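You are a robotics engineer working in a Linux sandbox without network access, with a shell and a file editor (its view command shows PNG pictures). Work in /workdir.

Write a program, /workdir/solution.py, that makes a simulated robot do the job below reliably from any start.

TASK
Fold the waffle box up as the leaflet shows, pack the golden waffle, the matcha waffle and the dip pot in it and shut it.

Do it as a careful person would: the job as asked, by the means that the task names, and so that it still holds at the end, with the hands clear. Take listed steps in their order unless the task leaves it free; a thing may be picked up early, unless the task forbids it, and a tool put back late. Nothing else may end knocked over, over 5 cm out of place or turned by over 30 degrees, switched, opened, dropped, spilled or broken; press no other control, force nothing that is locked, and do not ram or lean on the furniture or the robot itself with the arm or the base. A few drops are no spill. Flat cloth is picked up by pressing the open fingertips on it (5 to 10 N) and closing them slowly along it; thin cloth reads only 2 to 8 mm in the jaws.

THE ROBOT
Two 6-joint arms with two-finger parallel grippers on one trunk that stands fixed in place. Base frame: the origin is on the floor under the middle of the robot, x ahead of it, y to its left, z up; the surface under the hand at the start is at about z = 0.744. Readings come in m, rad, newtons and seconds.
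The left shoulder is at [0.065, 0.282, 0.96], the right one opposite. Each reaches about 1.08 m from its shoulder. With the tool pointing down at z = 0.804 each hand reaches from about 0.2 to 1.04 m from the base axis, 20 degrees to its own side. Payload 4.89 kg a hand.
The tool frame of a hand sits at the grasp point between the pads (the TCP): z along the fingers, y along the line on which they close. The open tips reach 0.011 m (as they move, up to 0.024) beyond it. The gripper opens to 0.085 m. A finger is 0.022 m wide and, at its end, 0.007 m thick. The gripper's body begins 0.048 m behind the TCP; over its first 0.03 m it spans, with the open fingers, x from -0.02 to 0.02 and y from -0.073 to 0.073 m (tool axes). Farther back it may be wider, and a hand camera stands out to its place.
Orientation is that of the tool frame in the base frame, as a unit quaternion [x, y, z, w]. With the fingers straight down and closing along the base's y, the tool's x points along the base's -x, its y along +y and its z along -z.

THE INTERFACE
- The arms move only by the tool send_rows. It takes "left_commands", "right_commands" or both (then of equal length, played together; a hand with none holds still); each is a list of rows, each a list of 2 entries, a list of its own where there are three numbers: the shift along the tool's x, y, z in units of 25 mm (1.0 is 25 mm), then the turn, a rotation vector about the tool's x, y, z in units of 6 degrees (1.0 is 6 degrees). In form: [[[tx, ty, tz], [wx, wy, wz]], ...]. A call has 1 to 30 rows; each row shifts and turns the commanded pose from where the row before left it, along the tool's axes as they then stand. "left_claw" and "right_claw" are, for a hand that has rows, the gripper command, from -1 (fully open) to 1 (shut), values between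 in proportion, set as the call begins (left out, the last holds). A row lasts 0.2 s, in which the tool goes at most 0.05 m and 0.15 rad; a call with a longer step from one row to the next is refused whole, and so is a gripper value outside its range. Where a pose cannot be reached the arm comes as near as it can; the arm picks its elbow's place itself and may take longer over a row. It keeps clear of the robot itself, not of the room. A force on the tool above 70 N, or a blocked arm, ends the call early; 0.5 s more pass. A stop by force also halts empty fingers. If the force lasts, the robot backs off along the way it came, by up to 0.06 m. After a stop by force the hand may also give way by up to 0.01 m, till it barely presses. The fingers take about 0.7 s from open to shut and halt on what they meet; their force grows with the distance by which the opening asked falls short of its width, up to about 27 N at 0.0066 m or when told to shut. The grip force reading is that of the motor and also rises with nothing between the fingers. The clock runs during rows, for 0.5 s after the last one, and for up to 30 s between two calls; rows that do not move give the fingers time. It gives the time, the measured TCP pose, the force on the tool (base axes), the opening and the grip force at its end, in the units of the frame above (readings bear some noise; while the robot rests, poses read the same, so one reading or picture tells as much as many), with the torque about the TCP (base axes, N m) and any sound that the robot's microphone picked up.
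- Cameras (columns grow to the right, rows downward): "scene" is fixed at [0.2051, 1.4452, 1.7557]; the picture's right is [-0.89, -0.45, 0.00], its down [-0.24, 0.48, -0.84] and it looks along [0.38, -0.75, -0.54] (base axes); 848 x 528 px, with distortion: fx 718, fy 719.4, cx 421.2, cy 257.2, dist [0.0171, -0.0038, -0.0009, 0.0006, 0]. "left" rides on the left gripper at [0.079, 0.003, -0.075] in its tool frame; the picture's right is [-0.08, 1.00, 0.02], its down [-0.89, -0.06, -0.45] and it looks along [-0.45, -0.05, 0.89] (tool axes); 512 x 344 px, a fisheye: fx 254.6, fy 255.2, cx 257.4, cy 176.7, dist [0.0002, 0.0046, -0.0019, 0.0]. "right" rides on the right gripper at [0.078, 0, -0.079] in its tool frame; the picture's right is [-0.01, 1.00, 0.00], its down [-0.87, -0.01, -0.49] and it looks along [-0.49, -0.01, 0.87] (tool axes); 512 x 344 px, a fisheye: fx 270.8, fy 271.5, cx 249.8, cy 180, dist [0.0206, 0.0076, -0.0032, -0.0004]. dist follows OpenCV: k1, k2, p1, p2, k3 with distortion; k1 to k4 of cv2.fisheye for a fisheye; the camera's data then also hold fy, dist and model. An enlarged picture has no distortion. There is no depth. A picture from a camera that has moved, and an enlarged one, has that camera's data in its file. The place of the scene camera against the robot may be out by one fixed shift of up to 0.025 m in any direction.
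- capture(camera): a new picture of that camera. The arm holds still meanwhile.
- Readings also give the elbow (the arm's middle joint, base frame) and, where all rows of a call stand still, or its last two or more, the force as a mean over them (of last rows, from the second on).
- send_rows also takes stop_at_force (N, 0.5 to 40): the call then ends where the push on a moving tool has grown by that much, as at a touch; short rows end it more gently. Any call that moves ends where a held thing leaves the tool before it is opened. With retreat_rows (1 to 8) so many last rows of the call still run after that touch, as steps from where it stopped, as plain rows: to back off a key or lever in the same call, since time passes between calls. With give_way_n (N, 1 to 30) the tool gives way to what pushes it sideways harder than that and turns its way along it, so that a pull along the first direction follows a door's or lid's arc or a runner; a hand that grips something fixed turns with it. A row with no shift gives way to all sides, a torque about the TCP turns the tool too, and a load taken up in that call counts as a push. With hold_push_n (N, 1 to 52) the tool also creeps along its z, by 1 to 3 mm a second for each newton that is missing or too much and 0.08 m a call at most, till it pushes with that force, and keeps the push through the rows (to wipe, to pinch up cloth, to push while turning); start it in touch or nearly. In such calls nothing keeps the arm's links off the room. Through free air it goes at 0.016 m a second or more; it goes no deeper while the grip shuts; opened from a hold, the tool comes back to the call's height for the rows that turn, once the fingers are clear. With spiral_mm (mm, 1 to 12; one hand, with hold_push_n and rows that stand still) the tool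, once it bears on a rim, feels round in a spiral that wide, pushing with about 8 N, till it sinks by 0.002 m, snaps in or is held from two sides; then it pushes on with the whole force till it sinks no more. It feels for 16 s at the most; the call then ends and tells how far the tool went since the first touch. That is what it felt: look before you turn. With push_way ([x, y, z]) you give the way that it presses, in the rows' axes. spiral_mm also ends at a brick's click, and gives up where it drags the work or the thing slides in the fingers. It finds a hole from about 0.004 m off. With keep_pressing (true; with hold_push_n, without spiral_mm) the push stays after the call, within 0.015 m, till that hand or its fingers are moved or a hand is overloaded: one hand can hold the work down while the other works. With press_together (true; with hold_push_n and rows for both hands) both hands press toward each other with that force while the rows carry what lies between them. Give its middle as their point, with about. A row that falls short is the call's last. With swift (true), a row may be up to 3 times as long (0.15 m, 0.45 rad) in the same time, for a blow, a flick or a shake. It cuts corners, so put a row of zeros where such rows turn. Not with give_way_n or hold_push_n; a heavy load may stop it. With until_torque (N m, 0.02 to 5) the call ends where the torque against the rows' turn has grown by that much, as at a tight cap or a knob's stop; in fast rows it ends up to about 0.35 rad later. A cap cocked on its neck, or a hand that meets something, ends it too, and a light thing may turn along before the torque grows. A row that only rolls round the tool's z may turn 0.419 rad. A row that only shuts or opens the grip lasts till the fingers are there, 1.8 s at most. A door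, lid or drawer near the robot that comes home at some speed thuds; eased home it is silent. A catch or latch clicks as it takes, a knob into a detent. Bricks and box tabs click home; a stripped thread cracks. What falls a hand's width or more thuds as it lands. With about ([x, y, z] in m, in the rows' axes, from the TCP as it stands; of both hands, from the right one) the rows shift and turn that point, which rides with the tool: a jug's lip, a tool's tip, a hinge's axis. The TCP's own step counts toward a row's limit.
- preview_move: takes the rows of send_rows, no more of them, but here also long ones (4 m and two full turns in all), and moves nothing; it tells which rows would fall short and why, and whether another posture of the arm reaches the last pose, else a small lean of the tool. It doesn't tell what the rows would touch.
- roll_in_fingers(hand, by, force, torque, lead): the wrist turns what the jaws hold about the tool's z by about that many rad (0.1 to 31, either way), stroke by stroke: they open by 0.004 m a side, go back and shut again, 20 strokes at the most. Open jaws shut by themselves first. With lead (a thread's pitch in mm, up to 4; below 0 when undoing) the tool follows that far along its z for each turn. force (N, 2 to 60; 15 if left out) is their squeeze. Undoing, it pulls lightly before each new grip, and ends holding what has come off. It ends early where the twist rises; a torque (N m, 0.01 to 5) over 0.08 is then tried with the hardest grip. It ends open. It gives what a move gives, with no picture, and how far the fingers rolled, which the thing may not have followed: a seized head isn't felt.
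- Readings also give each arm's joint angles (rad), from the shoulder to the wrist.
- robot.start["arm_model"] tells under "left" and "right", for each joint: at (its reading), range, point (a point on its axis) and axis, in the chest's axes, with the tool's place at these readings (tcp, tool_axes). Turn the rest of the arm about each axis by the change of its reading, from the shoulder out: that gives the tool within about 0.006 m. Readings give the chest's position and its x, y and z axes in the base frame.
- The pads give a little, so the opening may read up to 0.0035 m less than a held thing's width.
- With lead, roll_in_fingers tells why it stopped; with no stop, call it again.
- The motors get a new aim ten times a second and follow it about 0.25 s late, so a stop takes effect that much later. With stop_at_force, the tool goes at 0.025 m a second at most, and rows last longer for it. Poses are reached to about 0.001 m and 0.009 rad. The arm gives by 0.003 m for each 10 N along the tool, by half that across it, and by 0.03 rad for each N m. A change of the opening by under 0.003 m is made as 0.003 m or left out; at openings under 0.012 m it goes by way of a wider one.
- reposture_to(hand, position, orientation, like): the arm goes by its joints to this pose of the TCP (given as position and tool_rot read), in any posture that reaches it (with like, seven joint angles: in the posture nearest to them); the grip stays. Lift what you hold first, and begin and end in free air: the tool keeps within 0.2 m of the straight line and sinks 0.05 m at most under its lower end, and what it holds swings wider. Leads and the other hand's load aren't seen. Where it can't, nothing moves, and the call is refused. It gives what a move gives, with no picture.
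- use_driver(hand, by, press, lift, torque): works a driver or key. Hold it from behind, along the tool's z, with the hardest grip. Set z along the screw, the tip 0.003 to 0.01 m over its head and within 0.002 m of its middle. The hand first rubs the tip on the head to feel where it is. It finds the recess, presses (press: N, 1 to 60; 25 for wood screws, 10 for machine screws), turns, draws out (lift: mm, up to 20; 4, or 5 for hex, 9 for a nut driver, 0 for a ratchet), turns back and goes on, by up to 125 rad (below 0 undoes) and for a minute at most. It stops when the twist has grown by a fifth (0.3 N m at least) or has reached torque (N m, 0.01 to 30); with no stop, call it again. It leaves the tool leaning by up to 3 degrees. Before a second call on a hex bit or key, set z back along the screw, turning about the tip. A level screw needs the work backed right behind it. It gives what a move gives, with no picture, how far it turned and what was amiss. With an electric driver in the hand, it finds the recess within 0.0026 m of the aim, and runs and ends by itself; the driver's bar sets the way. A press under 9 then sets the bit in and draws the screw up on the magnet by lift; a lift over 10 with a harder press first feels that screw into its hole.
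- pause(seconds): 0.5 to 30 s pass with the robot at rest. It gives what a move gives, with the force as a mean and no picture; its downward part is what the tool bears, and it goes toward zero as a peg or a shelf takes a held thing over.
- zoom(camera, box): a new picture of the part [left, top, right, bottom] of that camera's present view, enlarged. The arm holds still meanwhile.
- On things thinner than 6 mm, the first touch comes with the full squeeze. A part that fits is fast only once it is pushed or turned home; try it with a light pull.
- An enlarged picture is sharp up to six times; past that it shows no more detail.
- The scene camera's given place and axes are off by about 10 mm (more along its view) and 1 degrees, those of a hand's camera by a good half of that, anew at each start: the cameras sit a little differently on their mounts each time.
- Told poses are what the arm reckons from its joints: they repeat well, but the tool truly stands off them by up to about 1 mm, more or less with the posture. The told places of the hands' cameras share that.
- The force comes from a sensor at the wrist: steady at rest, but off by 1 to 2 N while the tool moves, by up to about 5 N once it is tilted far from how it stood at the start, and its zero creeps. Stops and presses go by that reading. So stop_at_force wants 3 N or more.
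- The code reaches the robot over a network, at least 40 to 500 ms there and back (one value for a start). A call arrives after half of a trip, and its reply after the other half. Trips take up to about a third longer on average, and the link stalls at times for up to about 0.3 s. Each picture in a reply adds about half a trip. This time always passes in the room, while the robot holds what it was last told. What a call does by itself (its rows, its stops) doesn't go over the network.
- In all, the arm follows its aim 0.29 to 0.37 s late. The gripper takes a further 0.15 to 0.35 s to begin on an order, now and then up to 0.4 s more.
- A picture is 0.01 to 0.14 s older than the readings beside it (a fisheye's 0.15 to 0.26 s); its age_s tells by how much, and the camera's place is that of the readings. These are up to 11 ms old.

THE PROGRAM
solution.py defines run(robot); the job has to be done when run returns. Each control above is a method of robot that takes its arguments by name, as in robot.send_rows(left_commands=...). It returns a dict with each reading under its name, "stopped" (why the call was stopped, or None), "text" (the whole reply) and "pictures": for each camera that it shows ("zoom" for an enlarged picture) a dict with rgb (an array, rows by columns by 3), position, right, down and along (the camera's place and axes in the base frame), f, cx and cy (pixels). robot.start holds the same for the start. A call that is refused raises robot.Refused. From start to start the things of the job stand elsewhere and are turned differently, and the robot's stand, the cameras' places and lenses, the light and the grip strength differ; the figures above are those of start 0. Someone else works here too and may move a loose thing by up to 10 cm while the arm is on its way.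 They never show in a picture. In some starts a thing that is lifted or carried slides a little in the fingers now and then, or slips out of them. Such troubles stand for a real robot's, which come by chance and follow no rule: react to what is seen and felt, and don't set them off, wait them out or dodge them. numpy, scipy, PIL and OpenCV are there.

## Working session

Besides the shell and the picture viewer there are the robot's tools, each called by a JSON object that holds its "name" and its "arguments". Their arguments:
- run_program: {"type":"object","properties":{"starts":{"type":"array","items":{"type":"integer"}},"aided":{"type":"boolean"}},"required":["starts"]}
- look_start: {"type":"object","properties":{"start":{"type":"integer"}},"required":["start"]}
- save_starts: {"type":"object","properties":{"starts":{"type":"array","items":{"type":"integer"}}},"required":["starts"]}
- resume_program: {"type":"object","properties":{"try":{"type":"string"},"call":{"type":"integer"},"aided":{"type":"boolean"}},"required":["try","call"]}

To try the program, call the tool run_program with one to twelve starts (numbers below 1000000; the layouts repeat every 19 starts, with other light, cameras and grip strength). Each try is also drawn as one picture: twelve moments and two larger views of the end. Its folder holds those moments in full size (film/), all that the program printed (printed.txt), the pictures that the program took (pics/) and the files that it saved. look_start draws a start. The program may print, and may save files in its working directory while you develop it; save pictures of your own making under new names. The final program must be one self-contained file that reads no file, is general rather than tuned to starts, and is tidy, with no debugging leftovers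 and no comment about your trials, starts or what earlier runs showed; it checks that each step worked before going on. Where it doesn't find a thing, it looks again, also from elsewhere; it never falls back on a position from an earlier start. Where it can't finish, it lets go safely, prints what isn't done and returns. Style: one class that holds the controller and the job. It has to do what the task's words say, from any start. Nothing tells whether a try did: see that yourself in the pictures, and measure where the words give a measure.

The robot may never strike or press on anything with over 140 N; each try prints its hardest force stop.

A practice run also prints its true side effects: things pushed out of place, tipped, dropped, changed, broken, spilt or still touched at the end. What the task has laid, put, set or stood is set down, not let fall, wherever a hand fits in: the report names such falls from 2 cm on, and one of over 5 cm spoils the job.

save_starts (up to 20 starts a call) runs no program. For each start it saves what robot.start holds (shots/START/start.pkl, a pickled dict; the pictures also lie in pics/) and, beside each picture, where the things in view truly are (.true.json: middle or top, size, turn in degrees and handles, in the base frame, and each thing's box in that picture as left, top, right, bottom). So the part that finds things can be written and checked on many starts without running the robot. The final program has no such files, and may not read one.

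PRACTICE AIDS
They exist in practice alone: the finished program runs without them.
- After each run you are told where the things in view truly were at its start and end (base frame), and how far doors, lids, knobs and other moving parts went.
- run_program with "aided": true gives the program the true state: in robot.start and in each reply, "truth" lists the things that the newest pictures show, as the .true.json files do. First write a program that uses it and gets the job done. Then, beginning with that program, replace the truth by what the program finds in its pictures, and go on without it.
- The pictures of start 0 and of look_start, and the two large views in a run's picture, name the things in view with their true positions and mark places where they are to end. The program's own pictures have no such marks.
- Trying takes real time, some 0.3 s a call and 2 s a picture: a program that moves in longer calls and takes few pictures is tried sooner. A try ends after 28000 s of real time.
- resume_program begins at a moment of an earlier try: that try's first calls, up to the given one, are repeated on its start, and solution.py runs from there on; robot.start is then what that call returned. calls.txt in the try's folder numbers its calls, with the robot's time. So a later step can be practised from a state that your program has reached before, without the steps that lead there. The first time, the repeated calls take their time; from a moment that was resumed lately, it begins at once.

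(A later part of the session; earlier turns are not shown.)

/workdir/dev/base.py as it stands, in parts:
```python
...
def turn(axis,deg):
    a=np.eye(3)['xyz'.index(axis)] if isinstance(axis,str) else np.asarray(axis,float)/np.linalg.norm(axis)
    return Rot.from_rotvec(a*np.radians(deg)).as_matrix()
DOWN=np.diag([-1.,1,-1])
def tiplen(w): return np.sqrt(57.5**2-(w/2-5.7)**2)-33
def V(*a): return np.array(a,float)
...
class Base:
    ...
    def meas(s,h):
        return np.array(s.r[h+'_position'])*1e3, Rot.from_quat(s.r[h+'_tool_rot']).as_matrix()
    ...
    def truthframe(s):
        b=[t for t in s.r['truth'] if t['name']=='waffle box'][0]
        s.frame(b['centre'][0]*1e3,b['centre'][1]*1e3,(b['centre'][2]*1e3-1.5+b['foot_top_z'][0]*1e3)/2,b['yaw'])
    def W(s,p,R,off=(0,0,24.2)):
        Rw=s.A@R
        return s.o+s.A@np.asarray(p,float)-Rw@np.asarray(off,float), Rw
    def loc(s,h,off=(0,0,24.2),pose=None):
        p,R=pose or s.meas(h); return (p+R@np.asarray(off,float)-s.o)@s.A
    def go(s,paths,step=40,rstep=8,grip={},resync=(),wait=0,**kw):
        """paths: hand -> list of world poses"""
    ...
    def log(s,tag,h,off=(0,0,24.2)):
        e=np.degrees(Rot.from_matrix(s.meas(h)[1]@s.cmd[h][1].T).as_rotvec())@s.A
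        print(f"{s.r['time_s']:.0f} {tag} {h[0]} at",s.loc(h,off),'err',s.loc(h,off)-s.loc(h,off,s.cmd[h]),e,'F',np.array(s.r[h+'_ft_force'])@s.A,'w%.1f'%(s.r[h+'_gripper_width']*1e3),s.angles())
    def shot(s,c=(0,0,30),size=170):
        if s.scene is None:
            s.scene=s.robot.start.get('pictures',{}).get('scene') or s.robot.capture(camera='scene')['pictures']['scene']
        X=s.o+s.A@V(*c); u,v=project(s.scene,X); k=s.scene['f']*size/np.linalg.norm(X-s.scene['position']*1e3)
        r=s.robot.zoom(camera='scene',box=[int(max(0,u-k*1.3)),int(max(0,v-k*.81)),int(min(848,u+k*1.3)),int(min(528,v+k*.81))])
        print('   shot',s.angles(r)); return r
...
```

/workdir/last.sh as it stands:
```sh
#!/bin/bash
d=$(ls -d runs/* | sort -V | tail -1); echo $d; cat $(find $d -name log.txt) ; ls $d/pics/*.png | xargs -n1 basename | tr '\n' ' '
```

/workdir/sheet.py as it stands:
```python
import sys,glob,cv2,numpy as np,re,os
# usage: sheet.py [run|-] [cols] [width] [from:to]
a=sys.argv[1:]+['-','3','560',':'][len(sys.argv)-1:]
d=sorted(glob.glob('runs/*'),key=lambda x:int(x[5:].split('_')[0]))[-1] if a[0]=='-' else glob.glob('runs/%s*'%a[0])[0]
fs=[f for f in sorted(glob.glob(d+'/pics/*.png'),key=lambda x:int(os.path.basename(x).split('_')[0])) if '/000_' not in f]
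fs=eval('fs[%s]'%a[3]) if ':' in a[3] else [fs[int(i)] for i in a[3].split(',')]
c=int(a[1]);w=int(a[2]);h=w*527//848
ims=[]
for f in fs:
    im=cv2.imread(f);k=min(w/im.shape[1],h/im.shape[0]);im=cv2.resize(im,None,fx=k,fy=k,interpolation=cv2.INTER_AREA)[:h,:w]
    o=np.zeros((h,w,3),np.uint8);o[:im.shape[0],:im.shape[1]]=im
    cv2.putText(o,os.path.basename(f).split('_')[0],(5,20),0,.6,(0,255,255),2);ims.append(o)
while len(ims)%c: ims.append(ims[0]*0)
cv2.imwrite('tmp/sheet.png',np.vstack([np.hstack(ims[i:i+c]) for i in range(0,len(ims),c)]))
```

```bash
cd /workdir; ./last.sh; python3 sheet.py - 2 600
```

```text
runs/005_start11
   >> ["stopped in row 13 (left hand): the force on the tool changed by as much as was asked; the commanded pose now lies on the row's line, as far along as the tool got"]
7 touch l at [-165.    45.5   -0.6] err [0. 0. 0.] [0. 0. 0.] F [-0.1 -0.3  0.9] w0.0 box[0.  0.  1.7] y12 t0
11 hold r at [ 19.2 -54.5   8.4] err [0. 0. 0.] [0. 0. 0.] F [-5.5  1.  20.4] w0.0 box[ 1.  -0.2  1.7] y12 t0
12 x-147 l at [-147.9   44.7   -0.1] err [-0.9 -0.3  0.6] [0.  0.1 0.2] F [-0.1 -0.3  0.6] w0.0 box[ 1.  -0.2  1.7] y12 t0
15 x-143 l at [-143.3   45.    -0.5] err [-0.3 -0.   0.2] [0.  0.1 0.2] F [-0.4 -0.1  0.2] w0.0 box[ 1.  -0.2  1.7] y12 t0
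16 x-141 l at [-142.6   45.1   -0.5] err [-1.6  0.1  0.2] [0.1 0.2 0.2] F [-4.   1.9  1.8] w0.0 box[ 2.  -0.4  1.7] y12 t0
18 x-139.5 l at [-141.5   45.4   -0.4] err [-2.   0.4  0.2] [0.1 0.3 0.2] F [-5.7  1.7  2.6] w0.0 box[ 2.9 -0.6  1.7] y11 t0
19 a3 l at [-141.2   45.4    1.1] err [-1.7  0.4 -0.8] [0.  0.5 0.1] F [-4.3  0.9 -0.4] w0.0 box[ 2.9 -0.6  1.7] y11 t0 LS=1.6
21 a6 l at [-140.9   45.5    3.2] err [-1.6  0.5 -1.2] [0.  0.5 0.1] F [-4.   0.1 -0.9] w0.0 box[3.1 0.4 1.7] y11 t0 LS=4
23 a10 l at [-138.8   45.1    7.5] err [-0.1  0.1 -0.2] [0.  0.1 0.1] F [-0.4 -0.3  0.5] w0.0 box[3.1 0.4 1.7] y11 t0 LS=0.6
25 a20 l at [-137.    45.3   16.1] err [-0.4  0.3  0.4] [0.  0.1 0.1] F [ 0.2 -0.4  0. ] w0.0 box[3.1 0.4 1.7] y11 t0 LS=0.6
26 a30 l at [-133.3   44.9   23. ] err [-0.2 -0.1 -0.3] [0.  0.1 0.1] F [-0.1  0.2 -0.2] w0.0 box[3.1 0.4 1.7] y11 t0 LS=0.6
   shot box[3.1 0.4 1.7] y11 t0 LS=0.6
29 a40 l at [-128.3   45.    30.1] err [-0.1 -0.  -0.1] [0.  0.1 0.1] F [ 0.1 -0.  -0.7] w0.0 box[3.1 0.4 1.7] y11 t0 LS=0.6
31 a50 l at [-122.3   44.8   36.5] err [ 0.1 -0.2  0.4] [0.  0.1 0.1] F [ 0.2 -0.1 -0.5] w0.0 box[3.1 0.4 1.7] y11 t0 LS=0.6
33 a60 l at [-116.    45.2   40.9] err [-0.5  0.2  0. ] [0.  0.1 0.1] F [-0.4 -0.   0.7] w0.0 box[3.1 0.4 1.7] y11 t0 LS=0.6
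   shot box[3.1 0.4 1.7] y11 t0 LS=0.6
36 rel l at [-149.7   45.4   80.2] err [0.3 0.4 0.2] [0.  0.1 0.1] F [ 0.6 -0.  -0.7] w0.0 box[3.1 0.4 1.7] y11 t0 LS=0.6
42 5s l at [-160.6   45.4   80.3] err [0.4 0.4 0.3] [0.  0.1 0.1] F [ 0.5 -0.  -0.3] w0.0 box[3.1 0.4 1.7] y11 t0 LS=0.6
   shot box[3.1 0.4 1.7] y11 t0 LS=0.6
42 hold r at [ 20.8 -54.8   8.6] err [ 1.6 -0.3  0.2] [-0.  -0.4  0.1] F [ 0.2  1.2 18.8] w0.0 box[3.1 0.4 1.7] y11 t0 LS=0.6
46 push l at [-129.2   45.2   10.3] err [0.8 0.2 0.3] [0.  0.1 0.1] F [-0.6 -0.7 -0.2] w0.0 box[3.1 0.4 1.7] y11 t0 LS=0.6
48 push l at [-114.6   45.7   12.3] err [0.4 0.7 0.3] [0.  0.1 0.1] F [-0.2  0.1 -0.3] w0.0 box[3.1 0.4 1.7] y11 t0 LS=0.6
50 push l at [-104.7   45.3   15.2] err [0.3 0.3 0.2] [0.  0.1 0.1] F [ 0.1 -0.4  0.4] w0.0 box[3.1 0.4 1.7] y11 t0 LS=0.6
52 push l at [-96.7  45.1  25.7] err [0.3 0.1 0.7] [0.  0.1 0.1] F [-0.2 -0.2  0. ] w0.0 box[3.1 0.4 1.7] y11 t0 LS=0.6
54 push l at [-92.8  44.9  29.9] err [ 0.2 -0.1 -0.1] [0.  0.1 0.1] F [-0.2 -0.5  0.8] w0.0 box[3.1 0.4 1.7] y11 t0 LS=0.6
   shot box[3.1 0.4 1.7] y11 t0 LS=0.6
58 rel l at [-149.3   45.5   30.5] err [0.7 0.5 0.5] [0.  0.1 0.1] F [ 0.3 -0.4  0.1] w0.0 box[3.1 0.4 1.7] y11 t0 LS=0.6
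69 10s l at [-160.3   45.5   30.6] err [0.7 0.5 0.6] [0.  0.1 0.1] F [ 0.4 -0.1  0.1] w0.0 box[3.1 0.4 1.7] y11 t0 LS=0.6
000_left.png 000_right.png 000_scene.png 018_zoom.png 023_zoom.png 028_zoom.png 037_zoom.png 
```

View /workdir/tmp/sheet.png

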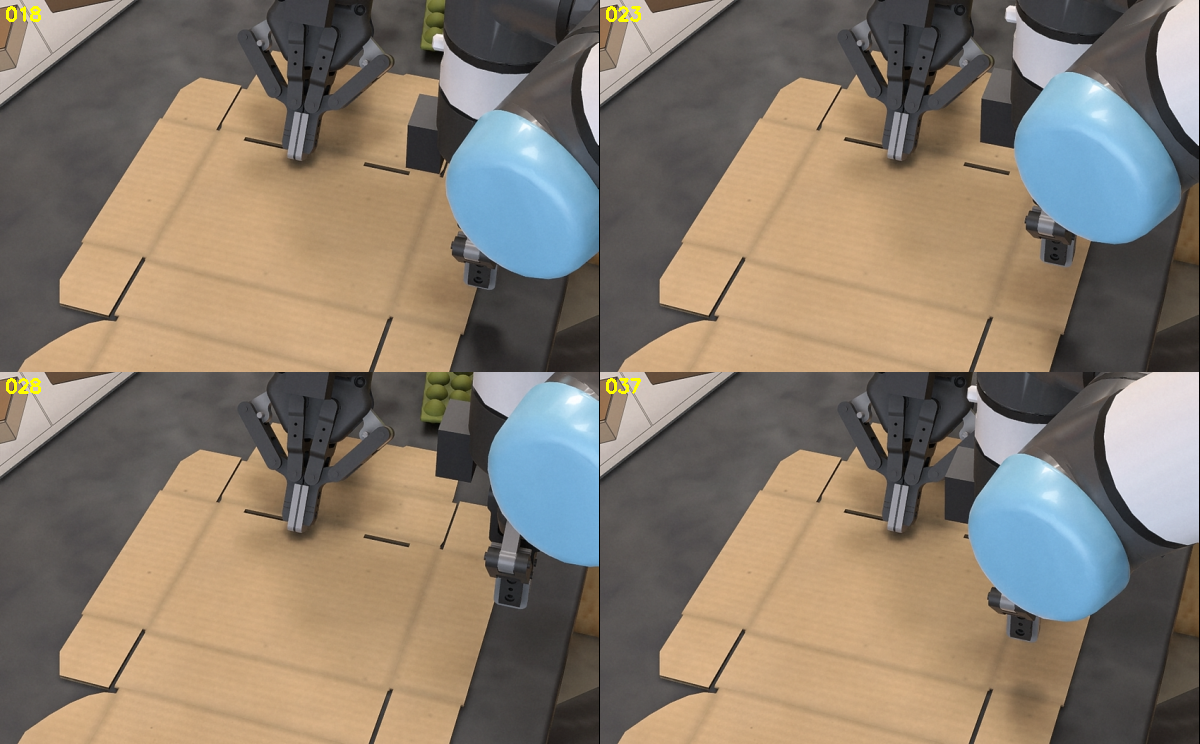

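```bash
cd /workdir; cat > dev/e1.py <<'EOF'
def run(robot):
    s=Base(robot); s.truthframe()
    L,R='left','right'
    RH=turn('x',40)@turn('z',90)@DOWN
    w=60
    RF=turn('y',-8)@turn('z',-90)@DOWN   # tool y = +x, camera to +y
    off=(0,-w/2,tiplen(w))
    Y=15
    s.go({R:[s.W((50,0,30),RH)],L:[s.W((-152,Y,30),RF,off)]},grip={L:w,R:0}); s.log('above',L,off)
    s.go({L:[s.W((-152,Y,-10),RF,off)]},step=3,stop_at_force=4); s.log('touch',L,off)
    z=s.loc(L,off)[2]
    s.go({R:[s.W((50,0,13),RH)]})
    s.go({R:[s.cmd[R]]},wait=8,hold_push_n=35,keep_pressing=True,push_way=(V(0,0,-1)@s.cmd[R][1]).tolist()); s.log('hold',R)
    for x in [-145,-143,-141,-139,-137]:
        s.go({L:[s.W((x,Y,z),RF,off)]},wait=2); s.log('x%g'%x,L,off)
    s.shot((-140,Y,10),50)
    for a in [3,6,9,12,20,30,40,50,60]:
        r=45.5;t=np.radians(a)
        s.go({L:[s.W((-91.5-r*np.cos(t),Y,z+r*np.sin(t)),RF,off)]},step=3,wait=2); s.log('a%g'%a,L,off)
        if a in(20,60): s.shot((-120,Y,20),80)
    s.go({L:[s.W((-150,Y,50),RF,off)]},step=5,wait=2); s.log('rel',L,off)
    s.r=robot.pause(seconds=5); s.log('5s',L)
    s.go({L:[s.W((-150,Y,10),RF,off)]},grip={L:85})
    w=85; off=(0,-w/2,tiplen(w))
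    for x,h in [(-130,10),(-115,12),(-105,15),(-97,25),(-93,30),(-89,30)]:
        s.go({L:[s.W((x,Y,h),RF,off)]},step=5,wait=2); s.log('push',L,off)
    s.shot()
    s.go({L:[s.W((-130,Y,30),RF,off)]},step=5,wait=2); s.log('rel',L,off)
    s.r=robot.pause(seconds=10); s.log('10s',L)
    for x,h in [(-84,30),(-78,30),(-72,28),(-66,22)]:
        s.go({L:[s.W((x,Y,h),RF,off)]},step=5,wait=2); s.log('push',L,off)
        s.go({L:[s.W((-120,Y,30),RF,off)]},step=5,wait=2); s.log('rel',L,off)
    s.r=robot.pause(seconds=30); s.log('30s',L)
EOF
cat dev/base.py dev/e1.py > solution.py
```

```text
(no output)
```

{"name": "run_program", "arguments": {"starts": [11], "aided": true}}

```text
start 11: the program ran to its end; ended at 130 s after 42 calls; force stops 0; side effects: waffle box is still touched; picture: runs/006_start11/film.png
truly, at the start (base frame, m): waffle box middle [0.76, 0.197, 0.735], turned 12.0 degrees; golden waffle middle [0.673, -0.162, 0.743], turned 104.0 degrees; waffle box inside top [0.76, 0.199, 0.736], turned 12.0 degrees; matcha waffle middle [0.763, -0.077, 0.743], turned 111.0 degrees; dip pot middle [1.067, -0.292, 0.745], turned -13.0 degrees; waffle box left back ear middle [0.624, 0.274, 0.735], turned to 0.0 degrees (shut 90.0, open 0.0); waffle box left lid wing middle [0.614, 0.376, 0.735], turned to 0.0 degrees (shut 90.0, open 0.0); waffle box left side middle [0.645, 0.173, 0.735], turned to -0.0 degrees (shut 90.0, open 0.0); waffle box back wall middle [0.74, 0.298, 0.735], turned to -0.0 degrees (shut 90.0, open 0.0); waffle box left front ear middle [0.666, 0.073, 0.735], turned to -0.0 degrees (shut 90.0, open 0.0); waffle box lid middle [0.72, 0.394, 0.735], turned to 0.0 degrees (shut 90.0, open 0.0); waffle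 box lid flap middle [0.701, 0.486, 0.735], turned to 0.0 degrees (shut 90.0, open 0.0)
truly, at the end (base frame, m): waffle box middle [0.766, 0.198, 0.735], turned 11.0 degrees; golden waffle middle [0.673, -0.162, 0.743], turned 104.0 degrees; waffle box inside top [0.766, 0.2, 0.736], turned 11.0 degrees; matcha waffle middle [0.763, -0.077, 0.743], turned 111.0 degrees; waffle box left side middle [0.667, 0.178, 0.759], turned to 67.6 degrees (shut 90.0, open 0.0); waffle box right side middle [0.882, 0.221, 0.735], turned to 0.0 degrees (shut 90.0, open 0.0); waffle box left back ear middle [0.647, 0.279, 0.759], turned to 0.0 degrees (shut 90.0, open 0.0); waffle box front wall middle [0.787, 0.097, 0.735], turned to 0.1 degrees (shut 90.0, open 0.0); waffle box right front ear middle [0.902, 0.121, 0.735], turned to 0.0 degrees (shut 90.0, open 0.0); waffle box left front ear middle [0.687, 0.078, 0.759], turned to -0.0 degrees (shut 90.0, open 0.0); waffle box wall top middle [0.792, 0.068, 0.735], turned to -0.0 degrees (shut 90.0, open 0.0); waffle box back wall middle [0.746, 0.299, 0.735], turned to 0.0 degrees (shut 90.0, open 0.0); waffle box right back ear middle [0.862, 0.322, 0.735], turned to 0.0 degrees (shut 90.0, open 0.0); waffle box inner wall middle [0.798, 0.039, 0.735], turned to -0.0 degrees (shut 90.0, open 0.0); waffle box left lid wing middle [0.621, 0.378, 0.735], turned to 0.0 degrees (shut 90.0, open 0.0); waffle box lid middle [0.727, 0.395, 0.735], turned to -0.0 degrees (shut 90.0, open 0.0)
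truly, parts that move: waffle box left back ear turns from 90 (shut) to 0 (open) degrees: 0 at the start, 0 to 0 on the way, 0 at the end; waffle box left lid wing turns from 90 (shut) to 0 (open) degrees: 0 at the start, 0 to 0 on the way, 0 at the end; waffle box left side turns from 90 (shut) to 0 (open) degrees: -0 at the start, -0 to 130.4 on the way, 67.6 at the end; waffle box back wall turns from 90 (shut) to 0 (open) degrees: -0 at the start, -0 to -0 on the way, 0 at the end; waffle box left front ear turns from 90 (shut) to 0 (open) degrees: -0 at the start, -0 to -0 on the way, -0 at the end; waffle box lid turns from 90 (shut) to 0 (open) degrees: 0 at the start, 0 to 0 on the way, -0 at the end; waffle box lid flap turns from 90 (shut) to 0 (open) degrees: 0 at the start, 0 to 0 on the way, 0 at the end; waffle box right side turns from 90 (shut) to 0 (open) degrees: -0 at the start, -0 to -0 on the way, 0 at the end
```

```bash
cd /workdir; ./last.sh; python3 sheet.py - 2 600
```

```text
runs/006_start11
4 above l at [-152.    15.3   29.8] err [-0.   0.3 -0.2] [0.  0.1 0.3] F [-0.3  0.1  0.7] w60.3 box[0.  0.  1.7] y12 t0
   >> ["stopped in row 13 (left hand): the force on the tool changed by as much as was asked; the commanded pose now lies on the row's line, as far along as the tool got"]
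7 touch l at [-151.6   15.1   -0. ] err [0. 0. 0.] [0. 0. 0.] F [0.5 0.1 2.7] w60.3 box[0.  0.  1.7] y12 t0
11 hold r at [49.8  0.6  9.3] err [0. 0. 0.] [0. 0. 0.] F [-9.3 -0.1 35.2] w0.0 box[ 1.  -0.2  1.7] y12 t0
14 x-145 l at [-145.4   15.6    0.3] err [-0.4  0.6  0.3] [ 0.1 -0.1 -0.2] F [-0.2  0.1  0.7] w60.3 box[1.2 0.8 1.7] y12 t0
15 x-143 l at [-143.8   15.1    0.2] err [-0.8  0.1  0.2] [ 0.1 -0.1 -0.2] F [-0.   0.3  0.5] w60.3 box[1.2 0.8 1.7] y12 t0
17 x-141 l at [-142.    15.1    0.1] err [-1.   0.1  0.1] [ 0.   0.2 -0.2] F [-2.4  1.1  1. ] w60.9 box[1.2 0.8 1.7] y12 t0
18 x-139 l at [-141.1   15.3   -0.2] err [-2.1  0.3 -0.2] [ 0.   0.2 -0.2] F [-5.3  0.8  1.7] w61.5 box[2.2 0.6 1.7] y12 t0
20 x-137 l at [-140.2   15.4    0. ] err [-3.2  0.4  0.1] [-0.   0.4 -0.2] F [-7.8  0.2  2.2] w62.1 box[3.1 0.4 1.7] y12 t0
   shot box[3.1 0.4 1.7] y12 t0
22 a3 l at [-140.    15.4    1.5] err [-3.   0.4 -0.9] [ 0.   0.3 -0.3] F [-7.5  0.4  0.1] w62.1 box[3.1 0.4 1.7] y12 t0 LS=1.8
23 a6 l at [-139.7   15.6    3.6] err [-2.9  0.6 -1.2] [ 0.1  0.2 -0.3] F [-7.1  0.1 -0.5] w61.5 box[3.1 0.4 1.7] y12 t0 LS=4.1
24 a9 l at [-139.3   15.8    6. ] err [-2.9  0.8 -1.1] [ 0.1  0.2 -0.2] F [-6.5  0.4 -0.9] w61.5 box[3.1 0.4 1.7] y12 t0 LS=6.6
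26 a12 l at [-139.2   15.7    8. ] err [-3.2  0.7 -1.5] [ 0.1  0.2 -0.3] F [-6.3  0.6 -0.5] w61.5 box[3.1 0.4 1.7] y12 t0 LS=8.6
28 a20 l at [-137.4   15.5   13.9] err [-3.2  0.5 -1.6] [ 0.1  0.4 -0.3] F [-7.4  1.2 -1.7] w61.5 box[3.1 0.4 1.7] y12 t0 LS=14.8
   shot box[3.1 0.4 1.7] y12 t0 LS=14.8
30 a30 l at [-134.1   15.4   21.6] err [-3.2  0.4 -1.1] [ 0.1  0.4 -0.3] F [-8.   1.7  0.2] w62.1 box[3.1 0.4 1.7] y12 t0 LS=23.8
32 a40 l at [-130.4   15.3   28.4] err [-4.   0.3 -0.8] [ 0.1  0.6 -0.4] F [-8.8  0.9  1.3] w62.3 box[3.1 0.4 1.7] y12 t0 LS=32.1
34 a50 l at [-124.7   15.7   35.1] err [-4.   0.7  0.3] [ 0.1  0.6 -0.4] F [-9.6  1.7  3.8] w62.9 box[4.1 0.1 1.7] y12 t0 LS=41.4
36 a60 l at [-118.4   15.4   40.9] err [-4.1  0.4  1.5] [ 0.2  0.7 -0.4] F [-9.1  1.3  5.7] w62.9 box[4.1 0.1 1.7] y12 t0 LS=50.5
   shot box[4.1 0.1 1.7] y12 t0 LS=50.6
39 rel l at [-149.9   15.8   49.5] err [ 0.1  0.8 -0.5] [-0.  -0.2 -0.2] F [0.1 0.1 0.6] w60.3 box[4.1 0.1 1.7] y12 t0 LS=22.7
45 5s l at [-119.5   15.7   48.7] err [ 0.1  0.7 -0.4] [-0.  -0.2 -0.2] F [0.1 0.4 0.4] w60.3 box[4.1 0.1 1.7] y12 t0 LS=22.7
50 push l at [-134.3   15.3   11. ] err [-4.3  0.3  1. ] [ 0.1  0.6 -0.4] F [-12.6   0.1   4.7] w85.6 box[4.1 0.1 1.7] y11 t0 LS=23.6
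52 push l at [-117.1   14.7   12.4] err [-2.1 -0.3  0.4] [ 0.   0.2 -0.3] F [-6.5 -1.6  3.3] w85.6 box[ 7.1 -0.5  1.7] y11 t0 LS=47
54 push l at [-106.    14.9   15.1] err [-1.  -0.1  0.1] [-0.   0.  -0.2] F [-4.6 -0.6  2.4] w85.6 box[ 7.1 -0.5  1.7] y11 t0 LS=61
55 push l at [-97.3  15.2  24.1] err [-0.3  0.2 -0.9] [-0.  -0.3 -0.2] F [-2.6 -0.6 -1. ] w85.3 box[ 7.1 -0.5  1.7] y11 t0 LS=72.5
57 push l at [-93.2  15.6  28.8] err [-0.2  0.6 -1.2] [-0.  -0.3 -0.4] F [-2.3  0.4 -2. ] w85.3 box[ 7.1 -0.5  1.7] y11 t0 LS=77.5
59 push l at [-90.   15.2  29.4] err [-1.   0.2 -0.6] [ 0.1 -0.1 -0.3] F [-4.2  0.8 -1.1] w85.3 box[ 7.1 -0.5  1.7] y11 t0 LS=81.4
   shot box[ 7.1 -0.5  1.7] y11 t0 LS=81.4
62 rel l at [-129.4   15.5   29. ] err [ 0.6  0.5 -1. ] [ 0.1 -0.1 -0.2] F [ 0.1 -0.   0.6] w85.3 box[ 7.1 -0.5  1.7] y11 t0 LS=42.8
73 10s l at [-85.5  15.3  22.1] err [ 0.6  0.3 -0.9] [ 0.1 -0.1 -0.2] F [-0.1  0.1  0.3] w85.3 box[ 7.1 -0.5  1.7] y11 t0 LS=42.8
76 push l at [-84.6  15.1  30.3] err [-0.6  0.1  0.3] [ 0.   0.2 -0.3] F [-4.8 -0.3  2.6] w85.6 box[ 7.1 -0.5  1.7] y11 t0 LS=91.7
79 rel l at [-119.6   15.3   29.3] err [ 0.4  0.3 -0.7] [-0.  -0.2 -0.2] F [-0.4 -0.   1. ] w85.3 box[ 7.1 -0.5  1.7] y11 t0 LS=48
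82 push l at [-79.5  15.1  29.8] err [-1.5  0.1 -0.2] [-0.1  0.1 -0.3] F [-4.6 -1.   1.2] w85.3 box[ 7.1 -0.5  1.7] y11 t0 LS=101
85 rel l at [-119.8   15.2   29.8] err [ 0.2  0.2 -0.2] [-0.  -0.2 -0.2] F [ 0.4 -0.5  0.5] w85.3 box[ 7.1 -0.5  1.7] y11 t0 LS=52.5
88 push l at [-73.9  14.9  26.1] err [-1.9 -0.1 -1.9] [ 0.1  0.1 -0.3] F [-5.   0.4  0. ] w85.3 box[ 7.1 -0.5  1.7] y11 t0 LS=113.5
92 rel l at [-119.6   14.8   29.1] err [ 0.4 -0.2 -0.9] [-0.  -0.2 -0.2] F [-0.6  0.3  0.9] w85.3 box[ 7.1 -0.5  1.7] y11 t0 LS=58.8
95 push l at [-66.9  14.4  22.4] err [-0.9 -0.6  0.4] [ 0.   0.2 -0.3] F [-5.9 -0.5  1.5] w85.6 box[ 7.1 -0.5  1.7] y11 t0 LS=130.4
99 rel l at [-119.7   15.5   29. ] err [ 0.3  0.5 -1. ] [-0.  -0.2 -0.2] F [-0.3 -0.4  0.5] w85.3 box[ 7.1 -0.5  1.7] y11 t0 LS=67.6
130 30s l at [-75.9  15.4  22.1] err [ 0.2  0.4 -0.9] [-0.  -0.2 -0.2] F [ 0.1 -0.5  0.5] w85.3 box[ 6.1 -0.3  1.7] y11 t0 LS=67.6
000_left.png 000_right.png 000_scene.png 013_zoom.png 020_zoom.png 026_zoom.png 040_zoom.png 
```

View /workdir/tmp/sheet.png

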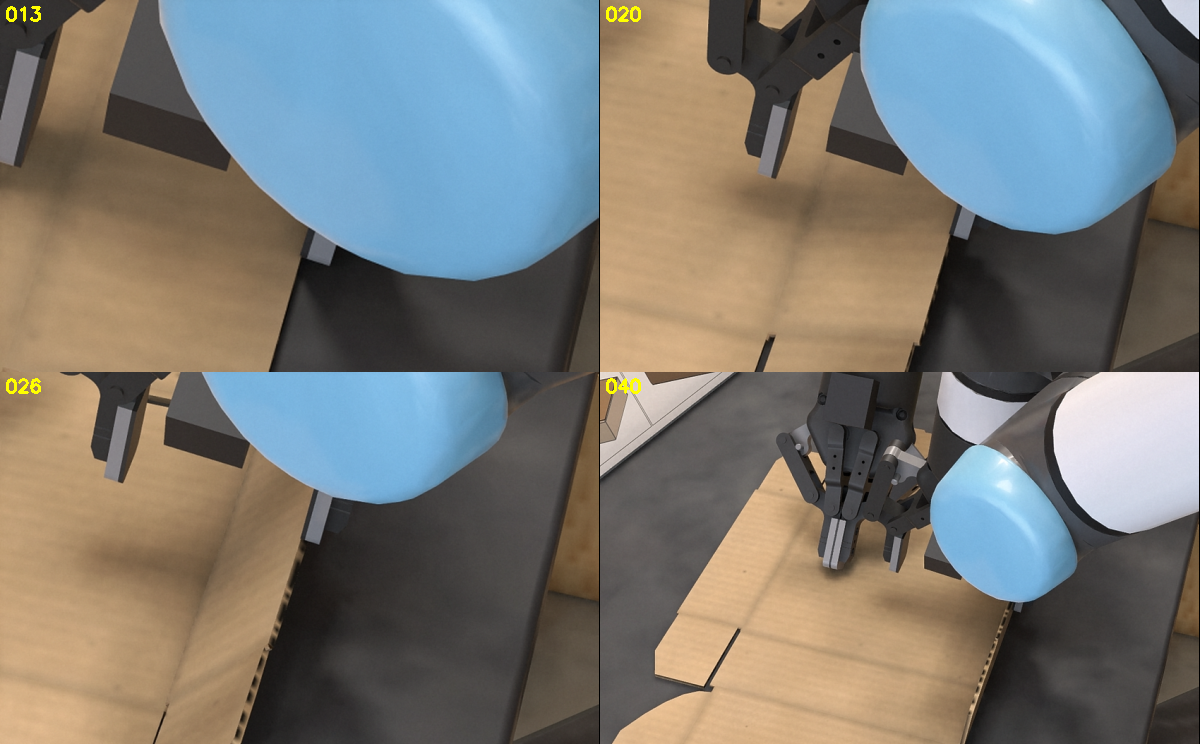

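```bash
cd /workdir; cat > dev/e1.py <<'EOF'
def run(robot):
    s=Base(robot); s.truthframe(); s.o[2]=733.0
    L,R='left','right'
    Y=30
    RF=turn('y',-20)@DOWN
    off=(-11,0,24.2)
    p,Rr=s.cmd[L]
    s.go({L:[(p+V(0,0,60),Rr)]})
    s.go({L:[s.W((-130,Y,90),RF,off),s.W((-130,Y,40),RF,off)]},grip={L:0})
    def arc(a,r=40):
        t=np.radians(a); return s.W((-91.5-r*np.cos(t)-1.5*np.sin(t),Y,1.5+r*np.sin(t)-1.5*np.cos(t)),RF,off)
    for top,hold in [(130,0),(130,20),(150,0),(160,0),(170,0),(178,0),(178,20)]:
        s.go({L:[arc(a) for a in list(range(60,top,10))+[top]]},step=10,wait=2); s.log('push%d'%top,L,off)
        if hold: robot.pause(seconds=hold)
        s.go({L:[arc(a) for a in range(top,50,-10)]},step=10,wait=2); s.log('rel',L,off)
    RF=DOWN
    for top,hold in [(175,0),(185,0)]:
        s.go({L:[arc(a) for a in list(range(60,top,10))+[top]]},step=10,wait=2); s.log('push%d'%top,L,off)
        s.shot((-80,0,20),100)
        s.go({L:[arc(a) for a in range(top,50,-10)]},step=10,wait=2); s.log('rel',L,off)
    s.r=robot.pause(seconds=30); s.log('30s',L)
    s.r=robot.pause(seconds=30); s.log('30s',L)
EOF
cat dev/base.py dev/e1.py > solution.py
```

```text
(no output)
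```

{"name": "resume_program", "arguments": {"try": "006_start11", "call": 41, "aided": true}}

```text
start 11: the program ran to its end; ended at 273 s after 27 calls; force stops 0; side effects: waffle box is still touched; picture: runs/007_start11/film.png
truly, at the start (base frame, m): waffle box middle [0.76, 0.197, 0.735], turned 12.0 degrees; golden waffle middle [0.673, -0.162, 0.743], turned 104.0 degrees; waffle box inside top [0.76, 0.199, 0.736], turned 12.0 degrees; matcha waffle middle [0.763, -0.077, 0.743], turned 111.0 degrees; dip pot middle [1.067, -0.292, 0.745], turned -13.0 degrees; waffle box left back ear middle [0.624, 0.274, 0.735], turned to 0.0 degrees (shut 90.0, open 0.0); waffle box left lid wing middle [0.614, 0.376, 0.735], turned to 0.0 degrees (shut 90.0, open 0.0); waffle box left side middle [0.645, 0.173, 0.735], turned to -0.0 degrees (shut 90.0, open 0.0); waffle box back wall middle [0.74, 0.298, 0.735], turned to -0.0 degrees (shut 90.0, open 0.0); waffle box left front ear middle [0.666, 0.073, 0.735], turned to -0.0 degrees (shut 90.0, open 0.0); waffle box lid middle [0.72, 0.394, 0.735], turned to 0.0 degrees (shut 90.0, open 0.0); waffle box lid flap middle [0.701, 0.486, 0.735], turned to 0.0 degrees (shut 90.0, open 0.0)
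truly, at the end (base frame, m): waffle box middle [0.766, 0.198, 0.735], turned 11.0 degrees; golden waffle middle [0.673, -0.162, 0.743], turned 104.0 degrees; waffle box inside top [0.766, 0.2, 0.736], turned 11.0 degrees; matcha waffle middle [0.763, -0.077, 0.743], turned 111.0 degrees; waffle box left side middle [0.679, 0.181, 0.761], turned to 96.7 degrees (shut 90.0, open 0.0); waffle box left back ear middle [0.641, 0.269, 0.763], turned to -45.1 degrees (shut 90.0, open 0.0); waffle box right side middle [0.882, 0.221, 0.735], turned to 0.0 degrees (shut 90.0, open 0.0); waffle box front wall middle [0.786, 0.097, 0.735], turned to 0.0 degrees (shut 90.0, open 0.0); waffle box right front ear middle [0.902, 0.12, 0.735], turned to 0.0 degrees (shut 90.0, open 0.0); waffle box left front ear middle [0.677, 0.085, 0.763], turned to -45.1 degrees (shut 90.0, open 0.0); waffle box wall top middle [0.792, 0.067, 0.735], turned to -0.0 degrees (shut 90.0, open 0.0); waffle box back wall middle [0.746, 0.299, 0.735], turned to 0.0 degrees (shut 90.0, open 0.0); waffle box right back ear middle [0.862, 0.321, 0.735], turned to 0.0 degrees (shut 90.0, open 0.0); waffle box inner wall middle [0.797, 0.038, 0.735], turned to -0.0 degrees (shut 90.0, open 0.0); waffle box left lid wing middle [0.621, 0.378, 0.735], turned to -0.0 degrees (shut 90.0, open 0.0); waffle box lid middle [0.727, 0.396, 0.735], turned to -0.0 degrees (shut 90.0, open 0.0)
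truly, parts that move: waffle box left back ear turns from 90 (shut) to 0 (open) degrees: 0 at the start, -78.9 to 0 on the way, -45.1 at the end; waffle box left lid wing turns from 90 (shut) to 0 (open) degrees: 0 at the start, 0 to 0 on the way, -0 at the end; waffle box left side turns from 90 (shut) to 0 (open) degrees: -0 at the start, -0 to 162.1 on the way, 96.7 at the end; waffle box back wall turns from 90 (shut) to 0 (open) degrees: -0 at the start, -0 to -0 on the way, 0 at the end; waffle box left front ear turns from 90 (shut) to 0 (open) degrees: -0 at the start, -78.9 to -0 on the way, -45.1 at the end; waffle box lid turns from 90 (shut) to 0 (open) degrees: 0 at the start, 0 to 0 on the way, -0 at the end; waffle box lid flap turns from 90 (shut) to 0 (open) degrees: 0 at the start, 0 to 0 on the way, 0 at the end; waffle box right side turns from 90 (shut) to 0 (open) degrees: -0 at the start, -0 to -0 on the way, 0 at the end
```

```bash
cd /workdir; ./last.sh
```

```text
runs/007_start11
107 push130 l at [-67.7  29.3  33.3] err [-0.8 -0.7  0.2] [-0.4  0.1  0. ] F [-3.1 -1.   2.5] w0.0 box[-1.   0.2  2. ] y11 t0 LS=129.4
110 rel l at [-113.6   29.5   35.1] err [-0.8 -0.5 -0.3] [-0.4  0.  -0. ] F [-0.3 -0.5  0.9] w0.0 box[-1.   0.2  2. ] y11 t0 LS=71.1
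113 push130 l at [-67.3  29.5  33.6] err [-0.4 -0.5  0.5] [-0.4  0.  -0. ] F [-2.5 -0.9  2.6] w0.0 box[-1.   0.2  2. ] y11 t0 LS=129.4
137 rel l at [-113.    29.1   35.3] err [-0.2 -0.9 -0.1] [-0.4  0.  -0.1] F [-0.1  0.   1.5] w0.0 box[-1.   0.2  2. ] y11 t0 LS=76
140 push150 l at [-60.3  29.5  26. ] err [-2.7 -0.5  3.2] [-0.4  0.1  0. ] F [-11.    0.9   8.6] w0.0 box[-1.   0.2  2. ] y11 t0 LS=144 LBE=-19.9 LFE=-19.9
143 rel l at [-113.3   29.    35.3] err [-0.5 -1.  -0.1] [-0.4  0.  -0. ] F [-0.8 -0.3  0.9] w0.0 box[-1.   0.2  2. ] y11 t0 LS=80.9 LBE=-6.8 LFE=-6.8
147 push160 l at [-57.6  29.4  22. ] err [-3.2 -0.6  5.4] [-0.3 -0.1  0. ] F [-13.    1.4  13.7] w0.0 box[-1.   0.2  2. ] y11 t0 LS=150.4 LBE=-39.6 LFE=-39.6
150 rel l at [-113.1   29.3   35.5] err [-0.3 -0.7  0.1] [-0.4  0.  -0. ] F [-0.2 -0.6  0.6] w0.0 box[-1.   0.2  2. ] y11 t0 LS=85.5 LBE=-23.7 LFE=-23.8
154 push170 l at [-54.4  29.3  16.2] err [-2.1 -0.7  6.3] [-0.3  0.   0. ] F [-11.3   2.1  16.6] w0.0 box[-1.   0.2  2. ] y11 t0 LS=159.9 LBE=-74.1 LFE=-74.1
158 rel l at [-113.    29.3   35.5] err [-0.2 -0.7  0.1] [-0.4  0.  -0. ] F [0.1 0.1 1.3] w0.0 box[-1.   0.2  2. ] y11 t0 LS=90.1 LBE=-36.2 LFE=-36.2
162 push178 l at [-54.1  29.2  15.6] err [-2.6 -0.8 11.2] [-0.3  0.   0. ] F [-13.9   2.8  26.8] w0.0 box[-1.   0.2  2. ] y11 t0 LS=160.7 LBE=-77.1 LFE=-77.1
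166 rel l at [-114.2   29.5   35.1] err [-0.2 -0.5  0.5] [-0.4  0.  -0. ] F [-0.8 -0.3  1.7] w0.0 box[-1.   0.2  2. ] y11 t0 LS=93.1 LBE=-40 LFE=-40
170 push178 l at [-54.   29.7  16.1] err [-2.5 -0.3 11.7] [-0.3  0.   0. ] F [-14.3   2.4  26.5] w0.0 box[-1.   0.2  2. ] y11 t0 LS=160.7 LBE=-77.4 LFE=-77.4
194 rel l at [-114.1   29.6   34.7] err [-0.1 -0.4  0.1] [-0.3  0.   0. ] F [-0.6 -0.2  1.1] w0.0 box[0. 0. 2.] y11 t0 LS=96.2 LBE=-44.6 LFE=-44.6
198 push175 l at [-53.5  29.6  15.3] err [-1.7 -0.4  8.8] [-0.  -0.3  0. ] F [-13.2   3.   20. ] w0.0 box[0. 0. 2.] y11 t0 LS=161.3 LBE=-78.9 LFE=-78.9
   shot box[0. 0. 2.] y11 t0 LS=161.3 LBE=-78.9 LFE=-78.9
203 rel l at [-115.9   29.1   34.1] err [-0.3 -0.9  0.7] [-0.1 -0.3  0. ] F [-0.3  0.7  0.5] w0.0 box[0. 0. 2.] y11 t0 LS=96.4 LBE=-45 LFE=-45
207 push185 l at [-53.2  29.5  14.5] err [-1.6 -0.5 15. ] [-0.  -0.5  0. ] F [-15.7   6.   32.5] w0.0 box[0. 0. 2.] y11 t0 LS=162.1 LBE=-78.9 LFE=-78.9
   shot box[0. 0. 2.] y11 t0 LS=162.1 LBE=-78.9 LFE=-78.9
212 rel l at [-115.7   29.6   34.2] err [ 0.  -0.4  0.8] [-0.2  0.   0. ] F [0.6 0.3 0.5] w0.0 box[0. 0. 2.] y11 t0 LS=96.7 LBE=-45.1 LFE=-45.1
242 30s l at [-126.6   29.7   34.2] err [ 0.  -0.3  0.8] [-0.2  0.   0. ] F [0.3 0.5 0.6] w0.0 box[-1.   0.2  2. ] y11 t0 LS=96.7 LBE=-45.1 LFE=-45.1
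273 30s l at [-126.6   29.7   34.2] err [ 0.  -0.3  0.8] [-0.2  0.   0. ] F [0.3 0.1 0.4] w0.0 box[-1.   0.2  2. ] y11 t0 LS=96.7 LBE=-45.1 LFE=-45.1
083_scene.png 084_zoom.png 087_zoom.png 
```

```bash
cd /workdir
cat >> dev/base.py <<'EOF'
class Job(Base):
    def force(s,h): return np.array(s.r[h+'_ft_force'])@s.A
    def nudge(s,h,d,**kw):
        p,R=s.cmd[h]; return s.go({h:[(p+s.A@V(*d),R)]},**kw)
    def press(s,h,p,R,N=35):
        s.go({h:[s.W(V(p[0],p[1],25),R)]})
        s.go({h:[s.W(V(p[0],p[1],-5),R)]},step=4,stop_at_force=4)
        q=s.meas(h)[0]-V(60,420 if h=='left' else -420,0); q[2]=0; q=q@s.A/np.linalg.norm(q)
        s.nudge(h,V(0,0,-N/3)-q*N*.06,step=4,wait=1); s.log('press',h)
        f=s.force(h)-V(0,0,N)
        s.nudge(h,f*V(.25,.25,.3),wait=1); s.log('press',h)
    def fold(s,h,hinge,u,L,top,R,hold=0,pre=3.5):
        u=V(*u,0); H=V(*hinge,1.5)
        sx=-np.sign(u@R[:,0]); off=(11*sx,0,24.2)
        s.go({h:[s.W(H+u*(L+5)+V(0,0,70),R,off),s.W(H+u*(L+5)+V(0,0,8),R,off)]})
        s.go({h:[s.W(H+u*(L+5)+V(0,0,-2.3),R,off),s.W(H+u*(L-3)+V(0,0,-2.3),R,off)]},step=4,wait=2); s.log('edge',h,off)
        H=H+u*((s.loc(h,off)-H)@u-L)
        def arc(a,r):
            t=np.radians(a); return s.W(H+u*(r*np.cos(t)+1.5*np.sin(t))+V(0,0,r*np.sin(t)-1.5*np.cos(t)),R,off)
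        a0=0
        for a1 in [20,60,100,top]:
            s.go({h:[arc(a,L-pre) for a in np.linspace(a0,a1,7)]},wait=2); s.log('a%g'%a1,h,off); a0=a1
        if hold: s.robot.pause(seconds=hold)
        return arc
EOF
cat > dev/e1.py <<'EOF'
def run(robot):
    s=Job(robot); s.truthframe()
    L,R='left','right'
    RH=turn('x',40)@turn('z',90)@DOWN
    s.go({R:[s.W((40,0,90),RH)],L:[s.W((-160,15,90),DOWN)]},grip={L:0,R:0})
    s.press(R,(40,0),RH)
    arc=s.fold(L,(-91.5,15),(-1,0),52,138,DOWN)
    s.go({L:[arc(a,49) for a in [130,110,90,70,50]]},wait=2); s.log('rel',L)
    s.go({L:[arc(a,42) for a in [50,70,90,110,125,138]]},wait=2); s.log('again',L)
    robot.pause(seconds=12)
    s.go({L:[arc(a,42) for a in [130,110,90,70,50]]},wait=2); s.log('rel',L)
EOF
cat dev/base.py dev/e1.py > solution.py
```

```text
(no output)
```

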